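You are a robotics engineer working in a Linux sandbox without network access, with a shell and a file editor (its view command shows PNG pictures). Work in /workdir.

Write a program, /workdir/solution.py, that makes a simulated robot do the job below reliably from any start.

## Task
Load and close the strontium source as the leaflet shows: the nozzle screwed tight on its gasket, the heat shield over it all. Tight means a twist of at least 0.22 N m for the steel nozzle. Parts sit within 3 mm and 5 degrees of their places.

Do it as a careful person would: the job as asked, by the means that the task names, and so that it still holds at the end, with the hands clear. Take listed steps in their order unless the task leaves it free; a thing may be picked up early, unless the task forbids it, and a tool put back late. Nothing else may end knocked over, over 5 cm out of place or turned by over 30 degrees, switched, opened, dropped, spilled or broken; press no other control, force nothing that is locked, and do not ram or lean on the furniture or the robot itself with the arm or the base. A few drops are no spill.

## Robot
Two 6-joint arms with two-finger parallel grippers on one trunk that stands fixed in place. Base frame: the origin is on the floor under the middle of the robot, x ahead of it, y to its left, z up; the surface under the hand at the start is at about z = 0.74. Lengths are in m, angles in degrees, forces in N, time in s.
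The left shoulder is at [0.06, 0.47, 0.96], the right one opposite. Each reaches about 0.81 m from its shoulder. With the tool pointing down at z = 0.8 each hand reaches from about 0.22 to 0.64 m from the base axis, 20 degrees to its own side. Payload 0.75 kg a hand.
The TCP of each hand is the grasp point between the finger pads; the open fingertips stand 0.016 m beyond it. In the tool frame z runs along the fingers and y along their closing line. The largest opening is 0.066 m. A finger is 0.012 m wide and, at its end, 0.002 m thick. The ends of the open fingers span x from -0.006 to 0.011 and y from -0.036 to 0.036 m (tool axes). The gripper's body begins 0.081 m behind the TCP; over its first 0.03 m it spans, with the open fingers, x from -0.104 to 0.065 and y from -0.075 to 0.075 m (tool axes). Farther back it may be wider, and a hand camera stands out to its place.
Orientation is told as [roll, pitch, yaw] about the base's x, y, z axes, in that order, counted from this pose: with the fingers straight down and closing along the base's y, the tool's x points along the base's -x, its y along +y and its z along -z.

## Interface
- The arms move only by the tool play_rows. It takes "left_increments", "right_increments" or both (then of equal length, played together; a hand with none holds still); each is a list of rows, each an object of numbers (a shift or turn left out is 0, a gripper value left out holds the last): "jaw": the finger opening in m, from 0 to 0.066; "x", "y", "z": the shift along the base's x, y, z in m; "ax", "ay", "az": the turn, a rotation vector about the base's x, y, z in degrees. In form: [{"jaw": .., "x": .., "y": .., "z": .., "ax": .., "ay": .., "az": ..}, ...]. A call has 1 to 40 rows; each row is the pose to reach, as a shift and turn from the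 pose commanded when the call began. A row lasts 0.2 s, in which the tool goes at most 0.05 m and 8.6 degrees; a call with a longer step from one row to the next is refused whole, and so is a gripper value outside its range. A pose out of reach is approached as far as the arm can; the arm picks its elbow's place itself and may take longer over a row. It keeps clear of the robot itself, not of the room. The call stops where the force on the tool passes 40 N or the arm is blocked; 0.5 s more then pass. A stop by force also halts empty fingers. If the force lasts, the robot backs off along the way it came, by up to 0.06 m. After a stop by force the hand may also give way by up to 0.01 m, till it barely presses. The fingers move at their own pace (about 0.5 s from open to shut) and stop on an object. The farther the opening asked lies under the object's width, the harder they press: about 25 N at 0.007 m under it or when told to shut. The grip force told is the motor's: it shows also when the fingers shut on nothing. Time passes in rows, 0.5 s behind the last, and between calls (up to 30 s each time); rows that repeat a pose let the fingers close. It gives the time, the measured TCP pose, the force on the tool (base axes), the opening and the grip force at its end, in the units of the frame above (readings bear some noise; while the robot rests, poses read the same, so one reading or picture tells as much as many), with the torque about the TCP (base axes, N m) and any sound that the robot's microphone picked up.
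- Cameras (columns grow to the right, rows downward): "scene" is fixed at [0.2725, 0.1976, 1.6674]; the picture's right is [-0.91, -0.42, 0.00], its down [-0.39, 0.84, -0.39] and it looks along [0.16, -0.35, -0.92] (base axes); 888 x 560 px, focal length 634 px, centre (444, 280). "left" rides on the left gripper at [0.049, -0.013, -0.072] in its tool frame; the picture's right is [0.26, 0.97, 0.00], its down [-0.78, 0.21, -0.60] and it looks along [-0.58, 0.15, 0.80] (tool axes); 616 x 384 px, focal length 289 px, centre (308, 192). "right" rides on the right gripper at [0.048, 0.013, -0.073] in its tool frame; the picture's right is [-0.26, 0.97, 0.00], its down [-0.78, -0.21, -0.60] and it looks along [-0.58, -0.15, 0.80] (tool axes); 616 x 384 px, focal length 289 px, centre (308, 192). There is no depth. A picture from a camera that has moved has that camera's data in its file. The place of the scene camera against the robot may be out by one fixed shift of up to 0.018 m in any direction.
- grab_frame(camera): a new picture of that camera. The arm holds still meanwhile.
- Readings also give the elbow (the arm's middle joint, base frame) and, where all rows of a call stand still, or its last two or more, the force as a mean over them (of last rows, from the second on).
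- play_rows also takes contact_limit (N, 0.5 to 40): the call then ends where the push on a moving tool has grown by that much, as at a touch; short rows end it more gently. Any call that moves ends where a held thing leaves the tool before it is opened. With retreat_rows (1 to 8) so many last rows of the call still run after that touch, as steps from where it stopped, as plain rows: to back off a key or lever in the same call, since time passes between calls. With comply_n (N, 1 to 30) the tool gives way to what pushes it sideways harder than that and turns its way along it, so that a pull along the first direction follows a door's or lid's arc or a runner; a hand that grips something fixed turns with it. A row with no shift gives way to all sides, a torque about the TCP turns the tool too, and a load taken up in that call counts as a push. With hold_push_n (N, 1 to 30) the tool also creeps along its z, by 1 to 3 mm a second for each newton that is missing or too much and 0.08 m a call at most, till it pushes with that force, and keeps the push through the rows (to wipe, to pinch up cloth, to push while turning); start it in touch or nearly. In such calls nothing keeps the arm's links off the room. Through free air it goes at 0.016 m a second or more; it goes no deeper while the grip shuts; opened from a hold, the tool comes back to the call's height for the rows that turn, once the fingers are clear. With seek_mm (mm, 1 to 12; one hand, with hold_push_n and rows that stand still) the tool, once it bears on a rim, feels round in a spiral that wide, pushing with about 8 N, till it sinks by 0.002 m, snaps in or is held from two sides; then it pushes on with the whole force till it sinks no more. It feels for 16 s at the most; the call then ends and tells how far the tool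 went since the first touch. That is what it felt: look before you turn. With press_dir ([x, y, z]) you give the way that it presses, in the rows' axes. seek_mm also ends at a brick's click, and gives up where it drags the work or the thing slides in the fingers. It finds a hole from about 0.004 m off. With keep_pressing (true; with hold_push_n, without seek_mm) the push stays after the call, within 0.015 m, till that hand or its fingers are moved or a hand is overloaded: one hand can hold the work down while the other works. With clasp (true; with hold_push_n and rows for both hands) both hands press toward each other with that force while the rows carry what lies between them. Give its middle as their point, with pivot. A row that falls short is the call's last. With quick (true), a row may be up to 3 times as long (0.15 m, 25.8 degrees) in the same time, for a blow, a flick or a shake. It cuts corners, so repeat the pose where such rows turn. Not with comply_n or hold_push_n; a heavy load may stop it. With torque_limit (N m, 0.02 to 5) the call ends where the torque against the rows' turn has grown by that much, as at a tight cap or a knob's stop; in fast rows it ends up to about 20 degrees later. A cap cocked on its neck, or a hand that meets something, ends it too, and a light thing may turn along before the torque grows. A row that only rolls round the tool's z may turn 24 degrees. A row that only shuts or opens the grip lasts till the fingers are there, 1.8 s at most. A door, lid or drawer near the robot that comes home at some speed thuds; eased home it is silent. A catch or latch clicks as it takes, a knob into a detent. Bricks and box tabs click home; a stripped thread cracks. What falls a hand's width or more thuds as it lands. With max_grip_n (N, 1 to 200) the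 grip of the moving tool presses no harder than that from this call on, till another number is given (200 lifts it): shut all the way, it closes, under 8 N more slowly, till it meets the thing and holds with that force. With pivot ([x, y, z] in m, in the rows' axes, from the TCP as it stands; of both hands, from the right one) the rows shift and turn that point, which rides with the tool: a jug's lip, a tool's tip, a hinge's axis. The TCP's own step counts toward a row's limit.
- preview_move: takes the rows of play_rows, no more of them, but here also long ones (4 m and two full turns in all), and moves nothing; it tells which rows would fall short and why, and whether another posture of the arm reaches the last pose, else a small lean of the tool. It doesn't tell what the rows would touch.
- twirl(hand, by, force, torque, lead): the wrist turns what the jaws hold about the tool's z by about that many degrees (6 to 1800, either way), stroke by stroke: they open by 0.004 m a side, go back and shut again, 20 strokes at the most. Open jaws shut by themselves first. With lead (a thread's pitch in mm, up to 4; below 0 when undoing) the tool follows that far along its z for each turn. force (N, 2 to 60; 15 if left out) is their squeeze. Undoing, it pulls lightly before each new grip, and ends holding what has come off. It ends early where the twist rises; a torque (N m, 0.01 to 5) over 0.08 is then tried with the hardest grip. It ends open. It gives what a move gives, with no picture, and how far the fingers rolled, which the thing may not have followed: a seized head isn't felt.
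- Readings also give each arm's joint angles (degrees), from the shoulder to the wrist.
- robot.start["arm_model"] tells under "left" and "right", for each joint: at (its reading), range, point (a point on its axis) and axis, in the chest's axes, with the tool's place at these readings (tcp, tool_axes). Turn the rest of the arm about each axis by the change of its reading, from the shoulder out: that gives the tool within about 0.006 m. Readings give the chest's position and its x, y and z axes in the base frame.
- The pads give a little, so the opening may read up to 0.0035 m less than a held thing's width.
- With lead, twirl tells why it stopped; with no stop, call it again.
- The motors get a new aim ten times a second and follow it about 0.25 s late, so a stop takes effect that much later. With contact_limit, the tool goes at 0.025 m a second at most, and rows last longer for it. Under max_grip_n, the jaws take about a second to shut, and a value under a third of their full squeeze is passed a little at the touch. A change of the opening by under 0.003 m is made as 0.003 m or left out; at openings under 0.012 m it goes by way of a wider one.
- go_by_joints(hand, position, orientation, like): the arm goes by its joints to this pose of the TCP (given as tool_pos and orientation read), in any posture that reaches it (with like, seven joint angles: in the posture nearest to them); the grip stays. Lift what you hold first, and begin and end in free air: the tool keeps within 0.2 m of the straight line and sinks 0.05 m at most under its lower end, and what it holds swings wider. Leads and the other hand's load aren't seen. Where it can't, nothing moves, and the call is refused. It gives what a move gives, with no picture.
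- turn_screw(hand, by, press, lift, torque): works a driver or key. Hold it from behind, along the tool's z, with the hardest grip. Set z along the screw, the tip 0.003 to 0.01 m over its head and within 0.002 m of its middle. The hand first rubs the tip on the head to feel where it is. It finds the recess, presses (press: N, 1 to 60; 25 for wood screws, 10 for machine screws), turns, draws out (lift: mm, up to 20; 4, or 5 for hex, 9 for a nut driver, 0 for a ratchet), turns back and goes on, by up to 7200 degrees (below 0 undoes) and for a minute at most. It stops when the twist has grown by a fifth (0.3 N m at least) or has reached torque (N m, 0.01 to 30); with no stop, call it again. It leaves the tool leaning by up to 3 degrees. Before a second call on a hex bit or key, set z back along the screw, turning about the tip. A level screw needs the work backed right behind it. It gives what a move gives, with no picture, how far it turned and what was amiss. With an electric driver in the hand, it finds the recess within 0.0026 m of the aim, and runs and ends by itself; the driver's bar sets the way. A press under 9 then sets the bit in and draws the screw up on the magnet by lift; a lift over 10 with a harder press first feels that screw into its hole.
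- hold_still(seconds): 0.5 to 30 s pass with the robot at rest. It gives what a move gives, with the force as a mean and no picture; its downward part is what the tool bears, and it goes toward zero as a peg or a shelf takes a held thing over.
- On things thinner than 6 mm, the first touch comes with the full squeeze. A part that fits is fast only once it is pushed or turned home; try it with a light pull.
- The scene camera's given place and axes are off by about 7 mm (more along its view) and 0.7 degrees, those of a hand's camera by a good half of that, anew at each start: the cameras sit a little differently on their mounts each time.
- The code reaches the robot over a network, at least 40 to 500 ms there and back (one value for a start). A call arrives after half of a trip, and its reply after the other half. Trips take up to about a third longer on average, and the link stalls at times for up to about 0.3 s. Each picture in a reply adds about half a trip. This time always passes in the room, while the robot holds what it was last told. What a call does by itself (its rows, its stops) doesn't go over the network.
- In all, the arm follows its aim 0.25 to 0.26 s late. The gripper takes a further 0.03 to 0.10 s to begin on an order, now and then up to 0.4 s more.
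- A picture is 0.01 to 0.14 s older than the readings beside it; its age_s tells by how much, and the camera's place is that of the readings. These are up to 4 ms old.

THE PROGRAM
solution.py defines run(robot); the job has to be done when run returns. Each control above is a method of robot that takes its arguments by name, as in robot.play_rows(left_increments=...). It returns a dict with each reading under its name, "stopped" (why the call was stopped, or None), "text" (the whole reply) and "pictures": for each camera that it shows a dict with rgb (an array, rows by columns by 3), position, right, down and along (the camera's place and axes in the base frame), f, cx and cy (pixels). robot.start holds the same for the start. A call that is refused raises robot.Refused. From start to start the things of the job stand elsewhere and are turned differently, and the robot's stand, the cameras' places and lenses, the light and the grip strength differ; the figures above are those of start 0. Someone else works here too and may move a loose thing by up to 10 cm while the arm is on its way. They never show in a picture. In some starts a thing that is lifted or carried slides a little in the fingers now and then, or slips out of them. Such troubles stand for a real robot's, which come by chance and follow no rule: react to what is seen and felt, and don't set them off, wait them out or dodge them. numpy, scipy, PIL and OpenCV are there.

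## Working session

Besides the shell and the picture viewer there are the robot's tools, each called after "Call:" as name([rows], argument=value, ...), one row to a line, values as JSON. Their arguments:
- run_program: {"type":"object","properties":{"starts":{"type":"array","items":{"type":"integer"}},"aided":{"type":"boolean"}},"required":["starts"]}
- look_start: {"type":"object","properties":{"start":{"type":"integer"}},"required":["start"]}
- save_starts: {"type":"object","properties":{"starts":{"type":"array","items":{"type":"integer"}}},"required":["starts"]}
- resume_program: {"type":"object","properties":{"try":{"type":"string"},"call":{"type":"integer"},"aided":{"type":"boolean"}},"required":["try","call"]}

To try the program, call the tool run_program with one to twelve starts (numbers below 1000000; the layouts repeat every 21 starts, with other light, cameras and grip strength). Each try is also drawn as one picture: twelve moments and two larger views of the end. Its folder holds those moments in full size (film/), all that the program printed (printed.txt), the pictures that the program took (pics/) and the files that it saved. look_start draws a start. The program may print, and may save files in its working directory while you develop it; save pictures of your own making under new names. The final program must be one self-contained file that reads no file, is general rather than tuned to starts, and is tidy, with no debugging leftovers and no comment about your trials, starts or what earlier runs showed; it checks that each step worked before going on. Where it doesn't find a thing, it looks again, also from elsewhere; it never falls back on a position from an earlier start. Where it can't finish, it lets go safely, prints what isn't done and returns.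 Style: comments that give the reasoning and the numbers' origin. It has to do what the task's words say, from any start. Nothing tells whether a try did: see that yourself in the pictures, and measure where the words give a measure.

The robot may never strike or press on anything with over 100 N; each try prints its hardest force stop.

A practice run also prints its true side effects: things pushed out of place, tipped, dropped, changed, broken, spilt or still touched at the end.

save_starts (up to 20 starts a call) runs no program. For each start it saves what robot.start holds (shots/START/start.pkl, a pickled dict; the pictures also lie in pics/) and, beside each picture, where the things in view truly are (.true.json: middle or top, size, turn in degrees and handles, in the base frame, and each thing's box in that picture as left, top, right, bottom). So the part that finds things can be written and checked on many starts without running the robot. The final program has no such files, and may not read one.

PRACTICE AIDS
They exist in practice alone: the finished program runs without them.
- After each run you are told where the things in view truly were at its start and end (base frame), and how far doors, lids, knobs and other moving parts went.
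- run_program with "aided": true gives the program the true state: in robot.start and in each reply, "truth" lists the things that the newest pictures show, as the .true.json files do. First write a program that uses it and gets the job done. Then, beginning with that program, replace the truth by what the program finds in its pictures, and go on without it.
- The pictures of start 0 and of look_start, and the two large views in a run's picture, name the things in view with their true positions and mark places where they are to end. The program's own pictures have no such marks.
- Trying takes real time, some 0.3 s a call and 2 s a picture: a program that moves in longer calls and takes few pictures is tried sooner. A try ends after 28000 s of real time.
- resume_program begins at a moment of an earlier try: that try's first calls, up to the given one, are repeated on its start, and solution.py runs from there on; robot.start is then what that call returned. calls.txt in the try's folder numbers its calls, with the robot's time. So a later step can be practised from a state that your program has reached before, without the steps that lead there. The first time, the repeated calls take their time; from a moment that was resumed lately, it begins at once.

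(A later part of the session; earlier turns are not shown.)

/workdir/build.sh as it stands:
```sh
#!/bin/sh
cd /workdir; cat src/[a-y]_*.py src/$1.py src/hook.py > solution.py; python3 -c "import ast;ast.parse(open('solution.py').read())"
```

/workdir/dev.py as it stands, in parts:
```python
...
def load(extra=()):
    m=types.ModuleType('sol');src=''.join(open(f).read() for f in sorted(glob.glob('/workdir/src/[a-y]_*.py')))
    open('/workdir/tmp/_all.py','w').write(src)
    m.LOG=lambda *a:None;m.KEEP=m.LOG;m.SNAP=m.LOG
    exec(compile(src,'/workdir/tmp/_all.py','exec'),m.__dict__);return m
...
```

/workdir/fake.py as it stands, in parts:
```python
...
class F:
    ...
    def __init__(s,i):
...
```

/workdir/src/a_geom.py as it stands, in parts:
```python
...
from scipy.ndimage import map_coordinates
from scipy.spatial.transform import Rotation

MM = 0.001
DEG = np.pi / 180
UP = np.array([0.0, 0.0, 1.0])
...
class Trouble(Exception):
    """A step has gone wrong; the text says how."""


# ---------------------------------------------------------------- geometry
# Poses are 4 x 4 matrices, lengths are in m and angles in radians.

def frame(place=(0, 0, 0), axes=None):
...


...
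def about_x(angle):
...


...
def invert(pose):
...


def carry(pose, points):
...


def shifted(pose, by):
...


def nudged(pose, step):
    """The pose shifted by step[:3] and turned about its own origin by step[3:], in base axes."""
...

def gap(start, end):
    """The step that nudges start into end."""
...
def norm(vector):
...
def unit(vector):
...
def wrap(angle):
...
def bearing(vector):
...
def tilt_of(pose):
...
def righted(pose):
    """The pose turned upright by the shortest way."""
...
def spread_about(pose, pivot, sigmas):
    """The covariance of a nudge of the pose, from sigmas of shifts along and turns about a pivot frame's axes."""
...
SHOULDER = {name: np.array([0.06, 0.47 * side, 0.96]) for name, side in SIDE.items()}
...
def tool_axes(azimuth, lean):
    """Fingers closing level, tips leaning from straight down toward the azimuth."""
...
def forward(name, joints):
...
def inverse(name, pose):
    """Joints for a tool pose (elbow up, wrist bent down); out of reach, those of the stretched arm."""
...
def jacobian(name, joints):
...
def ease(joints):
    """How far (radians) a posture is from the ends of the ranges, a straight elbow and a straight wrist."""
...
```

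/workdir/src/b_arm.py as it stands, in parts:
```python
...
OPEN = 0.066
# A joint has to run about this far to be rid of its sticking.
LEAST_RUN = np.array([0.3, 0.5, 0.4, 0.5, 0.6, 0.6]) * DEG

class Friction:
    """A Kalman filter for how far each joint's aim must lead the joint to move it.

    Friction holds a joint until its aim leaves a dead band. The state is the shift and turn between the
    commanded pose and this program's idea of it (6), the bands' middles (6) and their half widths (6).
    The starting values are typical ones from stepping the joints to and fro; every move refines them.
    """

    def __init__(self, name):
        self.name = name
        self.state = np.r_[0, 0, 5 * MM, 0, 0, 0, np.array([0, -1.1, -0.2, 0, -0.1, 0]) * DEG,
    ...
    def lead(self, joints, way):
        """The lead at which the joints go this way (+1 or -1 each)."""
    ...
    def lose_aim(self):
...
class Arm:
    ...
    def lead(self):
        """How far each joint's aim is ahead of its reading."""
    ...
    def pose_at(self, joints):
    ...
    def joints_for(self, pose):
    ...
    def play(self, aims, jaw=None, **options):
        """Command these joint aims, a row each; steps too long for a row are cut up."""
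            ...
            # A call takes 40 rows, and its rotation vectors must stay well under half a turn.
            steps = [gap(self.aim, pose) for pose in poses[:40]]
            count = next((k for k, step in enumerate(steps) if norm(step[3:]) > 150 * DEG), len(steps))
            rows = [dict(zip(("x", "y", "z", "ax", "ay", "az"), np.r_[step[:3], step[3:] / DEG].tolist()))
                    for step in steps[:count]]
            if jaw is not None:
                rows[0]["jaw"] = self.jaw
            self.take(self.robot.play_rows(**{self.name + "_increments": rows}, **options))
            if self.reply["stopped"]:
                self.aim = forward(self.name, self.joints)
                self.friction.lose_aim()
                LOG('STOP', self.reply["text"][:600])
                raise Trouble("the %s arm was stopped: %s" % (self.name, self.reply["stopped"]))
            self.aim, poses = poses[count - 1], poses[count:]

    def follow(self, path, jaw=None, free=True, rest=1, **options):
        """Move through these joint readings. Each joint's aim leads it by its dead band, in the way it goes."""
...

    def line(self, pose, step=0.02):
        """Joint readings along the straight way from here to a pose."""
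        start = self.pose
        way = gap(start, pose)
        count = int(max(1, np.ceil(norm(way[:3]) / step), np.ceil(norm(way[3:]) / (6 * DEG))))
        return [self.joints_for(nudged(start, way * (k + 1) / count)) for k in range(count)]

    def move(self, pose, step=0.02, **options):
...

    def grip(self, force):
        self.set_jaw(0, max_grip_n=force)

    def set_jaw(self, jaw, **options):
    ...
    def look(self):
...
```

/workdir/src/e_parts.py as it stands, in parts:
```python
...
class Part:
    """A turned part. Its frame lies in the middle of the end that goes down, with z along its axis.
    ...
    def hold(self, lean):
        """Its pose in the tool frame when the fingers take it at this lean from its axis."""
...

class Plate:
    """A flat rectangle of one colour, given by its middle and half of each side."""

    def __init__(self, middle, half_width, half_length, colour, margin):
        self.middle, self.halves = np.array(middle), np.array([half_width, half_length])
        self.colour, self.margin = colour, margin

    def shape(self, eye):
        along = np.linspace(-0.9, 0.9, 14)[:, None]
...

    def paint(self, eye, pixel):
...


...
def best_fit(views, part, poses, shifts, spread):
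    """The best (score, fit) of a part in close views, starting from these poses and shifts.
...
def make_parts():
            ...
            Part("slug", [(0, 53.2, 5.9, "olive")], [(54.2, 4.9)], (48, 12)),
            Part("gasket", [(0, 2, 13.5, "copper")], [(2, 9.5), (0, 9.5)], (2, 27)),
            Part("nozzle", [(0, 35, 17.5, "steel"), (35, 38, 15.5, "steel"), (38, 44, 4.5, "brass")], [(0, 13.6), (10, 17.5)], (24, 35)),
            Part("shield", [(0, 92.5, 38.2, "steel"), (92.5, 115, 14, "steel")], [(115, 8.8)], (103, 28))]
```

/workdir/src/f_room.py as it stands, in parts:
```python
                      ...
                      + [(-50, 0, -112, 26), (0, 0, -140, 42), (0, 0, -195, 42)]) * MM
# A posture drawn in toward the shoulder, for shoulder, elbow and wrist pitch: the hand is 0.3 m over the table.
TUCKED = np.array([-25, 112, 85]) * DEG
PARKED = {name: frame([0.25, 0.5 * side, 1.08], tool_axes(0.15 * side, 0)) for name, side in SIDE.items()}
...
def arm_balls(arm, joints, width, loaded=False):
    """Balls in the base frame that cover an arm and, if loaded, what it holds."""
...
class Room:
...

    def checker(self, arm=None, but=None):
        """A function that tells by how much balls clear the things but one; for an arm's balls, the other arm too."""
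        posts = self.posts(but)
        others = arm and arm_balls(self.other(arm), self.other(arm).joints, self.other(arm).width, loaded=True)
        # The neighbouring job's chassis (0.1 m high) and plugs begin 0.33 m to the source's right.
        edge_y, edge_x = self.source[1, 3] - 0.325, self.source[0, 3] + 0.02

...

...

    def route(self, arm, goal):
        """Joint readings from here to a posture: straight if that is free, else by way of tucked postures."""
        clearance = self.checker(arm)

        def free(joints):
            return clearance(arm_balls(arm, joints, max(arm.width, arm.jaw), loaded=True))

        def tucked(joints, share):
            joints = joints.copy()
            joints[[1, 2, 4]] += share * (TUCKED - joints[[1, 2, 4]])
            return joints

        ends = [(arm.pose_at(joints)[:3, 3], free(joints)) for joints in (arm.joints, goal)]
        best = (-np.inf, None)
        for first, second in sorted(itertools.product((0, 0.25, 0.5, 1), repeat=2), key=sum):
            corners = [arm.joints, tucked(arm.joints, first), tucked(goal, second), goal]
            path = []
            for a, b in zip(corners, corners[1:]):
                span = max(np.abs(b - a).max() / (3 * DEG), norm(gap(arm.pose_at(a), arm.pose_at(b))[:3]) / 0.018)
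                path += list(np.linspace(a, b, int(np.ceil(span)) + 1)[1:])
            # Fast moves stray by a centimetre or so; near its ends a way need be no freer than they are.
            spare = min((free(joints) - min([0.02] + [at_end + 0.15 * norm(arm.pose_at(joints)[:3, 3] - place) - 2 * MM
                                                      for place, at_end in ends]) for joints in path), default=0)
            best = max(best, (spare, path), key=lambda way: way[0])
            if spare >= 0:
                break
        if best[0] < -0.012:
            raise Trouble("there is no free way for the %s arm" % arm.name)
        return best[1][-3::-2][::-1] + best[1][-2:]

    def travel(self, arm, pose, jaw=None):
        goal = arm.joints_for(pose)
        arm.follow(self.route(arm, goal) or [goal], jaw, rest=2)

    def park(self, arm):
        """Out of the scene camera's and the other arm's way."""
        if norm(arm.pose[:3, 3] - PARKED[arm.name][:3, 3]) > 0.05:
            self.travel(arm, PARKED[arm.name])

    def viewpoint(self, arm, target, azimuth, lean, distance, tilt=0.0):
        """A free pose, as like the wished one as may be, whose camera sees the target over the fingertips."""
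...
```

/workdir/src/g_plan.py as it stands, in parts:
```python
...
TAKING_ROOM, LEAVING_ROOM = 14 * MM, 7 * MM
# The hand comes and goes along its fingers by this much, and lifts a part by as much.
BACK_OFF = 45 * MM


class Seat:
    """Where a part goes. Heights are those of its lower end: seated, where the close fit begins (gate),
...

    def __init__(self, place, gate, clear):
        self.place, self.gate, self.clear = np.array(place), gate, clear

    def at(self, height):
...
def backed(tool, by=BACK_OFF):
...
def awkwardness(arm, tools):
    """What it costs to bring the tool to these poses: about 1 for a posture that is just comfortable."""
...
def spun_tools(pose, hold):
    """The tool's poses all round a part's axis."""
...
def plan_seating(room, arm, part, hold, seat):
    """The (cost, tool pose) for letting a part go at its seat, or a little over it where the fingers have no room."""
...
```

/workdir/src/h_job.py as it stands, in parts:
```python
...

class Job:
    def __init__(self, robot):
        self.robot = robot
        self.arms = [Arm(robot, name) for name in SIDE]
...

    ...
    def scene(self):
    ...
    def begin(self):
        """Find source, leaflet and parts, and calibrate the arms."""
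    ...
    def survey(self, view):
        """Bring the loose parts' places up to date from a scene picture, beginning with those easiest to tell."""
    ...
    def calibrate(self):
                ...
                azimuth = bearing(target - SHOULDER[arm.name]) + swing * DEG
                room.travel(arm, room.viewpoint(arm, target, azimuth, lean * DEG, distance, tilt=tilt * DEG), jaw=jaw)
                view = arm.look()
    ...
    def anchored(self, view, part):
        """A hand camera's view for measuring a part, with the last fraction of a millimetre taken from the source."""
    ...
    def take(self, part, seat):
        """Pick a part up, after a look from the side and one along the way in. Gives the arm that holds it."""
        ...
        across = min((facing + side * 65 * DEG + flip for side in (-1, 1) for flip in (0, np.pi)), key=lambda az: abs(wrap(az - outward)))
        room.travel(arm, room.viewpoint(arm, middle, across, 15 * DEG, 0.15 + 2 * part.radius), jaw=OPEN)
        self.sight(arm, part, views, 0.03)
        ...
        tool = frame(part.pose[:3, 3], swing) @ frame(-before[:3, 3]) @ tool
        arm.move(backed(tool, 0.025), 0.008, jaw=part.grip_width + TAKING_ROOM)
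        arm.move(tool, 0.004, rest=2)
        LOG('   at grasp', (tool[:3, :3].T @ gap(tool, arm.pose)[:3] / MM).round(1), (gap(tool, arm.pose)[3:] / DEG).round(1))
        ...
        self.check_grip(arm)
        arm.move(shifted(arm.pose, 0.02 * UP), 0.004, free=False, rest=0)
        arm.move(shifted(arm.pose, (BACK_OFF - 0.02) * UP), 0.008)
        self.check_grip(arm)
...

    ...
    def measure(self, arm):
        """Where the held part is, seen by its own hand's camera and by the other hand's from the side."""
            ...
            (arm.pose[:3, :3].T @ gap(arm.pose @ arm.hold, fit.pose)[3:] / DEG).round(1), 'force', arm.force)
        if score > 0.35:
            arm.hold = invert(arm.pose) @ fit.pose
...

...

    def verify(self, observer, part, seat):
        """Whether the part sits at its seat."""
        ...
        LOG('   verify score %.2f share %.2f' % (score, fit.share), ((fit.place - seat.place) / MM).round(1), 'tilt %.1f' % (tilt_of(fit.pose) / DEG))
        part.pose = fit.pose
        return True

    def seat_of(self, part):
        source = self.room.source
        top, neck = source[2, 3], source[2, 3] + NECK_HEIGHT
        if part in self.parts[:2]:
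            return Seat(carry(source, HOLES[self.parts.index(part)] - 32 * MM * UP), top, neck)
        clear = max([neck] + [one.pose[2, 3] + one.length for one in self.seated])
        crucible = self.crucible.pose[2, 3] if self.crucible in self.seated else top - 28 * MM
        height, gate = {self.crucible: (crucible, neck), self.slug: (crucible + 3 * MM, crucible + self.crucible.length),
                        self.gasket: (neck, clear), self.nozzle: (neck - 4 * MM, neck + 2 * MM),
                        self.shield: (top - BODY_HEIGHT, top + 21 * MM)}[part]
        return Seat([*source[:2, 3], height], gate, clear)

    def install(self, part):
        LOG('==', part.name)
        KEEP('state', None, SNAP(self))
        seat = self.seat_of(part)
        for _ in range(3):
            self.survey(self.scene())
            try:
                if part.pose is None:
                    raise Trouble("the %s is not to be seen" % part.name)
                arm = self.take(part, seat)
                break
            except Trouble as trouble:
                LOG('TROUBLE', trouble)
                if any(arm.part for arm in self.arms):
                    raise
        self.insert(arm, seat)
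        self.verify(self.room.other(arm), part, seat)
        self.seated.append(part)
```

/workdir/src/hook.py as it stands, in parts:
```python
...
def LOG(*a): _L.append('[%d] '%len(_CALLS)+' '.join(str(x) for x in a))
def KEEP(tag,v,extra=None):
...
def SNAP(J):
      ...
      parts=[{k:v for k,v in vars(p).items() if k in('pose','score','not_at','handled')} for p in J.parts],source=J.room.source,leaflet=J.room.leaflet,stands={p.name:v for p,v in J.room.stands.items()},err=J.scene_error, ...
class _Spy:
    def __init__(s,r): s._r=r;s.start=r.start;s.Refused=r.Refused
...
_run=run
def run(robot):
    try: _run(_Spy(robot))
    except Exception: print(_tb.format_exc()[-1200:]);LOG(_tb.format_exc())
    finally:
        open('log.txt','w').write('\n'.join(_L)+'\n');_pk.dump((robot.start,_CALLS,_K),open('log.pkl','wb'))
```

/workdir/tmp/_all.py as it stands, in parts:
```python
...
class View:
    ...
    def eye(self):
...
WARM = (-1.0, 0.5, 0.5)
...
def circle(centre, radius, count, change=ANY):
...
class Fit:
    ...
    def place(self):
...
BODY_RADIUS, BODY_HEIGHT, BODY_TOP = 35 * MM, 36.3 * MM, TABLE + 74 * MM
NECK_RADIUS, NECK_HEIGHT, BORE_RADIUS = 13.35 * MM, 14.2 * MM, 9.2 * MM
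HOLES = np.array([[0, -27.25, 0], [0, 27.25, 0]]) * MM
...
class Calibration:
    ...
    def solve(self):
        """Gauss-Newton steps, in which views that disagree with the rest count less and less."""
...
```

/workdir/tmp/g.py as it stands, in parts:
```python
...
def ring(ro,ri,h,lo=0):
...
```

```bash
cd /workdir && cp -r src tmp/src_007 && python3 - <<'E'
import re
def sub(f,a,b,cnt=1):
    s=open(f).read();assert a in s,(f,a);open(f,'w').write(s.replace(a,b,cnt))
def between(f,a,b,new):
    s=open(f).read();i=s.index(a);j=s.index(b,i) if b else len(s);open(f,'w').write(s[:i]+new+s[j:])
sub('src/a_geom.py','from scipy.spatial.transform','from scipy.sparse.csgraph import dijkstra\nfrom scipy.spatial.transform')
f='src/b_arm.py'
between(f,'# A joint has to run about','\n\nclass Friction','''# How much each joint is used to aim a part sideways, and a safe share of its dead band to skip when it
# turns round. Forearm roll and wrist pitch have the least friction for their lever.
AIMING = np.array([0.1, 0, 0.1, 1, 1, 0]) ** 2
SLACK = np.array([0, 0, 0, 0.08, 0.15, 0]) * DEG
''')
between(f,'    def line(self','    def grip(self','''    def move(self, poses, step, **options):
        """Go through these tool poses in straight lines, by about one step a row."""
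        path = []
        for start, end in zip([self.pose] + poses, poses):
            way = gap(start, end)
            count = int(max(1, np.ceil(norm(way[:3]) / step), np.ceil(norm(way[3:]) / (6 * DEG))))
            path += [self.joints_for(nudged(start, way * (k + 1) / count)) for k in range(count)]
        self.follow(path, **options)

    def thread(self, point, mouth, depth):
        """Lower a point of the tool through a mouth just below it, until it is that deep or meets something.

        From rest the joints stick and then jump, the heavy ones by a millimetre or more. So the light wrist
        joints do the aiming, and the shoulder alone, whose arc is nearly upright here, does the lowering.
        """
        way, stalled = np.zeros(6), 0
        falling = self.friction.lead(self.joints, np.ones(6))[1]     # the lead at which the shoulder goes down
        step = np.eye(6)[1] * max(falling - 0.5 * DEG - self.lead[1], 0)
        for _ in range(60):
            tip, slope = carry(self.pose, point), jacobian(self.name, self.joints + self.zero)
            lever = slope[:3] + np.cross(slope[3:].T, tip - self.pose[:3, 3]).T
            over = tip[2] - mouth[2]
            off = (mouth + lever[:, 1] / lever[2, 1] * max(over, 0) - tip)[:2]
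            if over > 1 * MM:
                falling = max(falling, self.lead[1])
            # Leading by 0.8 degrees more than in free air, the shoulder presses with about 3 N.
            pressing = self.lead[1] > falling + 0.8 * DEG
            stalled += pressing
            LOG('        over %.1f off' % (over / MM), (off / MM).round(2), 'lead %.2f' % ((self.lead[1] - falling) / DEG), self.force)
            if over < -depth or stalled > 4:
                return
            if norm(off) > 0.15 * MM:
                shift = unit(off) * np.clip(norm(off), 0.3 * MM, 0.8 * MM)
                aiming = AIMING * (np.linalg.solve(lever[:2] * AIMING @ lever[:2].T, shift) @ lever[:2])
                before, way = way, np.where(np.abs(aiming) * norm(lever.T) > 0.12 * MM, np.sign(aiming), way)
                step += aiming + SLACK * (way - before)
            if not pressing and (norm(off) < 0.35 * MM or not 0 < over < 4.5 * MM):
                step[1] += 0.13 * DEG
            self.play([inverse(self.name, self.aim) + step])
            step = np.zeros(6)

''')
sub(f,'''            if self.reply["stopped"]:
                self.aim = forward(self.name, self.joints)
                self.friction.lose_aim()
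                LOG('STOP', self.reply["text"][:600])
                raise Trouble("the %s arm was stopped: %s" % (self.name, self.reply["stopped"]))
''','''            if self.reply["stopped"]:
                self.aim = forward(self.name, self.joints)
                self.friction.lose_aim()
                LOG('STOP', self.reply["stopped"])
                raise Stopped("the %s arm was %s" % (self.name, self.reply["stopped"]))
''')
sub('src/a_geom.py','''    """A step has gone wrong; the text says how."""
''','''    """A step has gone wrong; the text says how."""


class Stopped(Trouble):
    """The robot has ended a move early."""
''')
f='src/e_parts.py'
sub(f,'''class Plate:''','''class Ring(Part):
    """A flat ring. Its edges are rounded, so only its outer and inner silhouettes are sharp."""

    def shape(self, eye):
        rows = []
        for radius, side in ((self.radius, 1), (self.rings[0, 1], -1)):
            wall = circle((0, 0, 0), radius, 40, WARM)
            wall[:, 6:9] *= side
            facing = ((eye - wall[:, :3]) * wall[:, 6:9]).sum(1) > 0
            wall[:, 2] = np.where(facing == (eye[2] > 0), 0, self.length)
            rows.append(wall)
        return np.vstack(rows)


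class Plate:''')
sub(f,'Part("gasket", [(0, 2, 13.5, "copper")], [(2, 9.5), (0, 9.5)], (2, 27))','Ring("gasket", [(0, 1.7, 13.25, "copper")], [(1.7, 9.55), (0, 9.55)], (1.5, 26.5))')
sub(f,'(24, 35))','(26, 35))')
f='src/f_room.py'
sub(f,'''    def checker(self, arm=None, but=None):
        """A function that tells by how much balls clear the things but one; for an arm's balls, the other arm too."""
        posts = self.posts(but)
        others = arm and arm_balls(self.other(arm), self.other(arm).joints, self.other(arm).width, loaded=True)
''','''    def checker(self, arm=None, but=None, coming=()):
        """A function that tells by how much balls clear the things but one. For an arm's balls it minds the
        other arm too, where it is and at the tool poses that it is coming to."""
        posts, other = self.posts(but), self.other(arm)
        others = np.vstack([arm_balls(other, joints, other.width, loaded=True)
                            for joints in [other.joints] + [other.joints_for(tool) for tool in coming]])
''')
between(f,'    def route(self','    def park(self','''    def route(self, arm, goal):
        """Joint readings, a row each, from here to a posture; None if there is no free way.

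        The way is the shortest through a few postures: both ends drawn back, raised or tucked in.
        """
        clearance = self.checker(arm)
        postures = [arm.joints, goal]
        for joints, far_end in zip(postures[:2], postures[::-1]):
            tool = arm.pose_at(joints)
            postures += [arm.joints_for(shifted(backed(tool, back), rise * UP))
                         for back, rise in itertools.product((0, 0.05, 0.12), (0, 0.07, 0.15)) if back or rise]
            postures += [joints + share * np.nan_to_num(TUCKED - joints) for share in (0.3, 0.6, 1)]
            postures.append(np.r_[joints[0], np.where(np.isnan(TUCKED), far_end, TUCKED)[1:]])
        postures[2:] = [joints for joints in postures[2:] if ease(joints) > 0]

        def free(joints):
            return clearance(arm_balls(arm, joints, max(arm.width, arm.jaw), loaded=True))

        def rows(start, end):
            span = max(np.abs(end - start).max() / (6 * DEG), norm(arm.pose_at(start)[:3, 3] - arm.pose_at(end)[:3, 3]) / 0.03)
            return int(span) + 1

        def lack(joints):
            # Fast moves stray by a centimetre or so; near its ends a way need be no freer than they are.
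            wanted = [at_end + 0.15 * norm(arm.pose_at(joints)[:3, 3] - place) - 2 * MM for place, at_end in ends]
            return max(min([0.02] + wanted) - free(joints), 0)

        ends = [(arm.pose_at(joints)[:3, 3], free(joints)) for joints in postures[:2]]
        lengths, lacks = np.array([[rows(a, b) + 2.0 for a in postures] for b in postures]), {}
        while True:
            # Only the legs of the way that is shortest so far are checked; a tight one then counts as longer.
            before, corners = dijkstra(lengths, indices=1, return_predecessors=True)[1], [0]
            while corners[-1] != 1:
                corners.append(before[corners[-1]])
            legs = list(zip(corners, corners[1:]))
            if all(leg in lacks for leg in legs):
                break
            for a, b in set(legs) - set(lacks):
                lacks[a, b] = lacks[b, a] = max(map(lack, np.linspace(postures[a], postures[b], 2 * rows(postures[a], postures[b]) + 1)))
                lengths[a, b] = lengths[b, a] = lengths[a, b] + 4000 * lacks[a, b]
        LOG('      route', arm.name, corners, 'lack %.1f' % (max(lacks[leg] for leg in legs) / MM))
        if max(lacks[leg] for leg in legs) > 0.012:
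            return None
        # Each leg's first row repeats the corner, so that the trailing arm does not cut it.
        return [joints for a, b in legs for joints in np.linspace(postures[a], postures[b], rows(postures[a], postures[b]) + 1)][1:]

    def travel(self, arm, pose, jaw=None):
        path = self.route(arm, arm.joints_for(pose))
        if path is None:
            raise Trouble("there is no free way for the %s arm" % arm.name)
        # A short last row brings the arm gently to rest.
        arm.follow(path[:-1] + [0.2 * ([arm.joints] + path)[-2] + 0.8 * path[-1], path[-1]], jaw, rest=2)

''')
between(f,'    def viewpoint(self',None,'''    def visit(self, arm, target, azimuth, lean, distance, tilt=0.0, jaw=OPEN, coming=()):
        """Go to a free pose, as like the wished one as may be, whose camera sees the target over the fingertips."""
        clearance, blocked = self.checker(arm, coming=coming), []
        sight = arm.mount[:3, :3] @ unit(np.array([0, -0.4, 1.0]))
        changes = itertools.product(np.arange(-75, 76, 15) * DEG, np.arange(-40, 61, 10) * DEG, np.arange(0, 0.16, 0.025))
        for swing, more, farther in sorted(changes, key=lambda c: c[0] ** 2 + c[1] ** 2 + (8 * c[2]) ** 2):
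            axes = tool_axes(azimuth + swing, lean + more) @ about_x(tilt)
            pose = frame(target - axes @ (arm.mount[:3, 3] + sight * (distance + farther)), axes)
            joints, ray = arm.joints_for(pose), np.linspace(target, carry(pose, arm.mount[:3, 3]), 12)[3:]
            if ease(joints) < 0 or any(np.abs(joints - tried).max() < 20 * DEG for tried in blocked) or len(blocked) > 3:
                continue
            if clearance(arm_balls(arm, joints, OPEN)) > 0.012 and self.checker(arm)(np.c_[ray, np.zeros(9)]) > 0:
                if self.route(arm, joints):
                    LOG('      visit', arm.name, round(swing / DEG), round(more / DEG), farther, (joints / DEG).round())
                    return self.travel(arm, pose, jaw)
                blocked.append(joints)
        raise Trouble("the %s hand cannot get a view" % arm.name)
''')
sub(f,'''# A posture drawn in toward the shoulder, for shoulder, elbow and wrist pitch: the hand is 0.3 m over the table.
TUCKED = np.array([-25, 112, 85]) * DEG''','''# A posture drawn in toward the shoulder, whatever the waist and the rolls: the hand is 0.3 m over the table.
TUCKED = np.array([np.nan, -25, 112, np.nan, 85, np.nan]) * DEG''')
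f='src/g_plan.py'
open(f,'a').write('''

def plan_strokes(room, part, arms):
    """The arm and its tool poses for the longest easy turn of a seated part, clockwise seen from above.

    Where the source is too far to be reached from straight above, the hand leans and sweeps round a cone.
    """
    clearance, options = room.checker(but=part), []
    for arm, lean in itertools.product(arms, np.arange(0, 41, 5) * DEG):
        tools, run = spun_tools(part.pose, part.hold(lean))[::-1], []
        for tool in tools + tools[:STROKE]:
            joints = arm.joints_for(tool)
            fits = ease(joints) > 4 * DEG and ease(arm.joints_for(backed(tool))) > 0 \\
                and clearance(arm_balls(arm, joints, part.grip_width + TAKING_ROOM)) > 1 * MM
            run = (run + [tool])[-STROKE:] if fits else []
            if len(run) > 4:
                options.append((lean / (4 * DEG) - len(run) + awkwardness(arm, [run[0], run[-1]]), arm, run))
    if not options:
        raise Trouble("no hand can turn the %s" % part.name)
    return min(options, key=lambda option: option[0])[1:]
''')
sub(f,'''BACK_OFF = 45 * MM
''','''BACK_OFF = 45 * MM
# A screwing stroke has at most this many poses, 7.5 degrees apart.
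STROKE = 21
''')
f='src/h_job.py'
sub(f,"room.travel(arm, room.viewpoint(arm, target, azimuth, lean * DEG, distance, tilt=tilt * DEG), jaw=jaw)","room.visit(arm, target, azimuth, lean * DEG, distance, tilt * DEG, jaw)")
sub(f,"room.travel(arm, room.viewpoint(arm, middle, across, 15 * DEG, 0.15 + 2 * part.radius), jaw=OPEN)","room.visit(arm, middle, across, 15 * DEG, 0.15 + 2 * part.radius)")
sub(f,'''        arm.move(backed(tool, 0.025), 0.008, jaw=part.grip_width + TAKING_ROOM)
        arm.move(tool, 0.004, rest=2)''','''        arm.move([backed(tool, 0.025)], 0.008, jaw=part.grip_width + TAKING_ROOM)
        arm.move([tool], 0.004, rest=2)''')
sub(f,'''        arm.move(shifted(arm.pose, 0.02 * UP), 0.004, free=False, rest=0)
        arm.move(shifted(arm.pose, (BACK_OFF - 0.02) * UP), 0.008)''','''        arm.move([shifted(arm.pose, 0.02 * UP)], 0.004, free=False, rest=0)
        arm.move([shifted(arm.pose, (BACK_OFF - 0.02) * UP)], 0.008)''')
between(f,'        if score > 0.35:','    def verify(self','''        LOG('     truth', TRUE(part, fit.pose, self.room.source))
        if fit.share < 0.4:
            raise Trouble("the %s cannot be made out in the fingers" % part.name)
        arm.hold = invert(arm.pose) @ fit.pose
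        return fit.pose

    def observe(self, arm, seat, tool):
        """Bring the other hand's camera to where it sees the seat from the side, clear of the tool's way."""
        observer, target = self.room.other(arm), seat.at(seat.gate)
        outward, facing = bearing(target - SHOULDER[observer.name]), bearing(np.cross(tool[:3, 1], UP))
        across = min((facing + 90 * DEG, facing - 90 * DEG), key=lambda az: abs(wrap(az - outward)))
        azimuth = outward + np.clip(wrap(across - outward), -25 * DEG, 25 * DEG)
        self.room.visit(observer, target, azimuth, 40 * DEG, 0.15 + 1.5 * arm.part.radius, coming=[tool, backed(tool)])

    def insert(self, arm, seat):
        room, part = self.room, arm.part
        tool = plan_seating(room, arm, part, arm.hold, seat)[1]
        if tool is None:
            raise Trouble("the %s cannot be seated as it is held" % part.name)
        release = (tool @ arm.hold)[2, 3]
        room.travel(arm, shifted(tool, (seat.clear + 0.025 - release) * UP))
        self.observe(arm, seat, tool)

        def upright(height):
            """The tool's pose that holds the part upright over its seat."""
            return frame(seat.at(height), righted(arm.pose @ arm.hold)[:3, :3]) @ invert(arm.hold)

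        pose = self.measure(arm)
        arm.move([upright(seat.clear + 0.015), upright(seat.gate + 8 * MM)], 3 * MM, rest=2)
        for search in SEARCH:
            pose = self.measure(arm)
            if tilt_of(pose) > 1.5 * DEG or norm(pose[:3, 3] - seat.at(seat.gate + 7 * MM)) > 4 * MM:
                arm.move([upright(seat.gate + 14 * MM), upright(seat.gate + 8 * MM)], 2 * MM, rest=2)
                self.measure(arm)
            arm.thread(arm.hold[:3, 3], seat.at(seat.gate) + search, 3.5 * MM)
            pose = self.measure(arm)
            off, depth = norm(pose[:2, 3] - seat.place[:2]), seat.gate - pose[2, 3]
            LOG('   off', ((pose[:2, 3] - seat.place[:2]) / MM).round(2), 'depth %.1f tilt %.1f' % (depth / MM, tilt_of(pose) / DEG))
            if depth > seat.bite and off < seat.play:
                break
            arm.move([shifted(arm.pose, (depth + 9 * MM) * UP)], 3 * MM, free=False)
        else:
            raise Trouble("the %s does not go in" % part.name)
        for height in np.linspace(pose[2, 3], release, int(max(pose[2, 3] - release + 0.011, 0) / 0.012) + 1)[1:]:
            arm.move([upright(height)], 2.5 * MM, free=False, rest=2)
            LOG('   down', (((arm.pose @ arm.hold)[:3, 3] - seat.at(height)) / MM).round(1), 'left %.1f' % ((height - seat.place[2]) / MM), arm.force)
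        self.let_go(arm)

    def let_go(self, arm):
        part = arm.part
        part.pose, arm.part = arm.pose @ arm.hold, None
        arm.set_jaw(part.grip_width + LEAVING_ROOM)
        arm.move([backed(arm.pose)], 0.006, free=False)

''')
sub(f,'''        part.pose = fit.pose
        return True''','''        LOG('     truth', TRUE(part, fit.pose, self.room.source))
        part.pose = frame(seat.at(fit.place[2]) if part is self.nozzle else seat.place)
        return True''')
between(f,'    def seat_of(self',None,'''    def seat_of(self, part):
        """The depths were measured on seated parts."""
        source = self.room.source
        top, neck = source[2, 3], source[2, 3] + NECK_HEIGHT
        clear = max([neck] + [one.pose[2, 3] + one.length for one in self.seated])
        if part in self.parts[:2]:
            return Seat(carry(source, HOLES[self.parts.index(part)] - 32 * MM * UP), top, clear)
        crucible = top - 20 * MM
        rim = crucible + self.crucible.length
        height, *rest = {self.crucible: (crucible, neck), self.slug: (crucible + 3.5 * MM, rim), self.gasket: (neck, rim),
                         self.nozzle: (neck - 2 * MM, neck + self.gasket.length, -1 * MM),
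                         self.shield: (top - BODY_HEIGHT, top, 2 * MM, 4 * MM)}[part]
        return Seat([*source[:2, 3], height], rest[0], clear, *rest[1:])

    def tighten(self):
        room, part = self.room, self.nozzle
        for arm in self.arms:
            room.park(arm)
        arm, tools = plan_strokes(room, part, self.arms)
        LOG('== tighten', arm.name, len(tools), 'lean %.0f' % (180 - tilt_of(tools[0]) / DEG))
        KEEP('state', None, SNAP(self))
        room.travel(arm, backed(tools[0]), jaw=part.grip_width + TAKING_ROOM)
        arm.move([tools[0]], 0.005, rest=2)
        tight = 0
        for stroke in range(16):
            arm.grip(20)
            LOG('   grip', arm.width, arm.squeeze, 'twist %.2f' % (arm.torque @ arm.pose[:3, 2]), arm.force, (gap(tools[0], arm.pose)[:3] / MM).round(1))
            try:
                arm.follow([arm.joints_for(shifted(tool, -1.5 * MM * UP)) for tool in tools[1:]], free=False, torque_limit=0.3)
            except Stopped:
                tight += 1
            LOG('   turned', (gap(tools[-1], arm.pose) / ([MM] * 3 + [DEG] * 3)).round(1), 'twist %.2f' % (arm.torque @ arm.pose[:3, 2]), arm.force, arm.torque)
            arm.set_jaw(part.grip_width + TAKING_ROOM)
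            view = self.anchored(arm.look(), part)
            score, fit = best_fit([view], part, [part.pose], np.outer(np.arange(-6, 7) * MM, UP),
                                  lambda pose: spread_about(pose, pose, [0.7 * MM, 0.7 * MM, 3 * MM, 2 * DEG, 2 * DEG, 0.1 * DEG]))
            KEEP('seated', view, (part.name, fit.pose))
            LOG('     seen %.2f %.2f' % (score, fit.share), ((fit.place - room.source[:3, 3]) / MM).round(1), 'truth', TRUE(part, fit.pose, room.source))
            if tight > 1:
                break
            if fit.share > 0.4:
                sunk = np.clip(fit.place[2] - part.pose[2, 3], -2 * MM, 2 * MM) * UP
                part.pose, tools = shifted(part.pose, sunk), [shifted(tool, sunk) for tool in tools]
            at = int(np.argmin([norm(gap(tool, arm.pose)[3:]) for tool in tools]))
            arm.follow([arm.joints_for(tool) for tool in tools[at::-1]], rest=2)
        arm.move([backed(arm.pose)], 0.006, free=False)

    def install(self, part):
        LOG('==', part.name)
        KEEP('state', None, SNAP(self))
        seat = self.seat_of(part)
        for _ in range(3):
            self.survey(self.scene())
            try:
                if part.pose is None:
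                    raise Trouble("the %s is not to be seen" % part.name)
                arm = self.take(part, seat)
                break
            except Trouble as trouble:
                LOG('TROUBLE', trouble)
                if any(arm.part for arm in self.arms):
                    raise
        self.insert(arm, seat)
        self.verify(self.room.other(arm), part, seat)
        self.seated.append(part)
''')
sub(f,'''

class Job:''','''# Where a part is aimed, beside the measured mouth of its seat, at the first try and at the later ones.
SEARCH = np.array([(0, 0, 0), (0, 0, 0), (0.6, 0, 0), (-0.3, 0.5, 0), (-0.3, -0.5, 0)]) * MM


class Job:''')
sub('src/g_plan.py','''    def __init__(self, place, gate, clear):
        self.place, self.gate, self.clear = np.array(place), gate, clear
''','''    def __init__(self, place, gate, clear, bite=2 * MM, play=2 * MM):
        self.place, self.gate, self.clear = np.array(place), gate, clear
        self.bite, self.play = bite, play        # the part is in when it is this far past the gate and this near the axis
''')
open('src/z_main.py','w').write('''

def run(robot):
    job = Job(robot)
    job.begin()
    for part in job.parts:
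        job.install(part)
        if part is job.nozzle:
            job.tighten()
    for arm in job.arms:
        job.room.park(arm)
''')
sub('src/hook.py','class _Spy:','''def TRUE(part,pose,source):
    T=[t for c in _CALLS[-2:] for t in c[2].get('truth',[]) if t['name'].endswith(part.name.split()[-1]) and 'centre' in t]
    if not T: return None
    c=carry(pose,part.length/2*UP);t=min(T[::-1],key=lambda t:round(norm(np.array(t['centre'])-c),2))
    return 'c %s z %s tilt %s yaw %s minus fit %s'%(t['centre'],t.get('foot_top_z'),t.get('tilt'),t.get('yaw'),((np.array(t['centre'])-c)/MM).round(1))
class _Spy:''')
sub('src/hook.py',"print(_tb.format_exc()[-1200:])","print(_tb.format_exc()[-200:])")
sub('dev.py',"m.SNAP=m.LOG","m.SNAP=m.LOG;m.TRUE=m.LOG")
E
grep -n "arrive\|\.line(\|viewpoint" src/[a-y]*.py; ./build.sh z_main; python3 - <<'E'
import json
print(json.load(open('/workdir/shots/4/pics/000_scene.true.json'))['things'][:3])
E
time python3 fake.py 2; grep -v "anchor\|over" tmp/log.txt | cut -c1-150 | tail -40
```

```text
[{'name': 'cartridge heater', 'centre': [0.358, 0.113, 0.763], 'size': [0.012, 0.012, 0.047], 'yaw': 169.0, 'tilt': 0, 'foot_top_z': [0.74, 0.787], 'box': [359, 337, 369, 348]}, {'name': 'cartridge heater', 'centre': [0.327, 0.05, 0.763], 'size': [0.012, 0.012, 0.047], 'yaw': 106.0, 'tilt': 0, 'foot_top_z': [0.74, 0.787], 'box': [405, 337, 414, 348]}, {'name': 'white crucible', 'centre': [0.589, 0.129, 0.764], 'size': [0.018, 0.018, 0.047], 'yaw': 138.0, 'tilt': 0, 'foot_top_z': [0.74, 0.787], 'box': [289, 212, 307, 232]}]
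time 676.0000000000002
[289]    turned [-0.   0.  -1.5 -0.   0.   0. ] twist -0.01 [-0.2  0.2  0.4] [-0.03  0.    0.01]
[291]      seen -0.06 0.09 [ 0.3  0.5 19. ] truth c [0.308, 0.041, 0.757] z [0.74, 0.775] tilt 90 yaw -99.0 minus fit [-153.8 -121.3  -98. ]
[294]    grip 0.012 0.1 twist -0.01 [-0.2  0.2  0.4] [-0. -0.  0.]
[296]    turned [-0.   0.  -1.5 -0.   0.   0. ] twist -0.01 [-0.2  0.2  0.4] [-0.03  0.    0.01]
[298]      seen -0.06 0.09 [ 0.3  0.5 19. ] truth c [0.308, 0.041, 0.757] z [0.74, 0.775] tilt 90 yaw -99.0 minus fit [-153.8 -121.3  -98. ]
[301]    grip 0.012 0.1 twist -0.01 [-0.2  0.2  0.4] [ 0. -0.  0.]
[303]    turned [-0.   0.  -1.5  0.   0.   0. ] twist -0.01 [-0.2  0.2  0.4] [-0.03  0.    0.01]
[305]      seen -0.06 0.09 [ 0.3  0.5 19. ] truth c [0.308, 0.041, 0.757] z [0.74, 0.775] tilt 90 yaw -99.0 minus fit [-153.8 -121.3  -98. ]
[308]    grip 0.012 0.1 twist -0.01 [-0.2  0.2  0.4] [ 0. -0.  0.]
[310]    turned [-0.   0.  -1.5  0.   0.   0. ] twist -0.01 [-0.2  0.2  0.4] [-0.03  0.    0.01]
[312]      seen -0.06 0.09 [ 0.3  0.5 19. ] truth c [0.308, 0.041, 0.757] z [0.74, 0.775] tilt 90 yaw -99.0 minus fit [-153.8 -121.3  -98. ]
[315] == shield
[315]       route left [0, np.int32(1)] lack 0.0
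[317]    plan shield left 52 cost 10.9
[317]       route left [0, np.int32(1)] lack 0.0
[317]       visit left 30 20 0.025 [-34.  56.  33. -27.  67.  51.]
[317]       route left [0, np.int32(1)] lack 0.0
[319]    sight shield score 1.00 share 1.00 [0. 0. 0.]
[319]    plan shield left 52 cost 10.9
[319]       route left [0, np.int32(1)] lack 0.0
[321]    sight shield score 1.00 share 1.00 [0. 0. 0.]
[321]      both score 1.00 share 1.00 [584.8 -75.1 740. ]
[323]    at grasp [0. 0. 0.] [ 0.  0. -0.]
[324]    gripped 0.012 0.1
[326]       route left [0, np.int32(11), np.int32(1)] lack 0.0
[327]       route right [0, np.int32(1)] lack 0.0
[327]       visit right 0 0 0.0 [ 67.  50.  49. -28.  50.  46.]
[327]       route right [0, np.int32(1)] lack 0.0
[330]    held score 1.00 share 1.00 n 100 moved [0. 0. 0.] [0. 0. 0.] force [-0.2  0.2  0.4]
[330]      truth c [0.596, -0.071, 0.797] z [0.74, 0.855] tilt 0 yaw -19.0 minus fit [ 134.  -233.  -155.7]
[333]    held score 1.00 share 1.00 n 100 moved [0. 0. 0.] [0. 0. 0.] force [-0.2  0.2  0.4]
[333]      truth c [0.596, -0.071, 0.797] z [0.74, 0.855] tilt 0 yaw -19.0 minus fit [ 134.  -233.   -82.5]
[346]    held score 1.00 share 1.00 n 100 moved [0. 0. 0.] [0. 0. 0.] force [-0.2  0.2  0.4]
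[346]      truth c [0.596, -0.071, 0.797] z [0.74, 0.855] tilt 0 yaw -19.0 minus fit [ 133.4 -232.7  -70.1]
[346]    off [-0.32  0.11] depth 4.4 tilt 1.0
[347]    down [-0.  0. -0.] left 21.3 [-0.2  0.2  0.4]
[348]    down [ 0.  0. -0.] left 10.6 [-0.2  0.2  0.4]
[349]    down [-0.  0.  0.] left 0.0 [-0.2  0.2  0.4]
[351]       route left [0, np.int32(1)] lack 0.0
[352]       route right [0, np.int32(1)] lack 0.0
real	0m49.223s
user	0m48.023s
sys	0m2.767s
```

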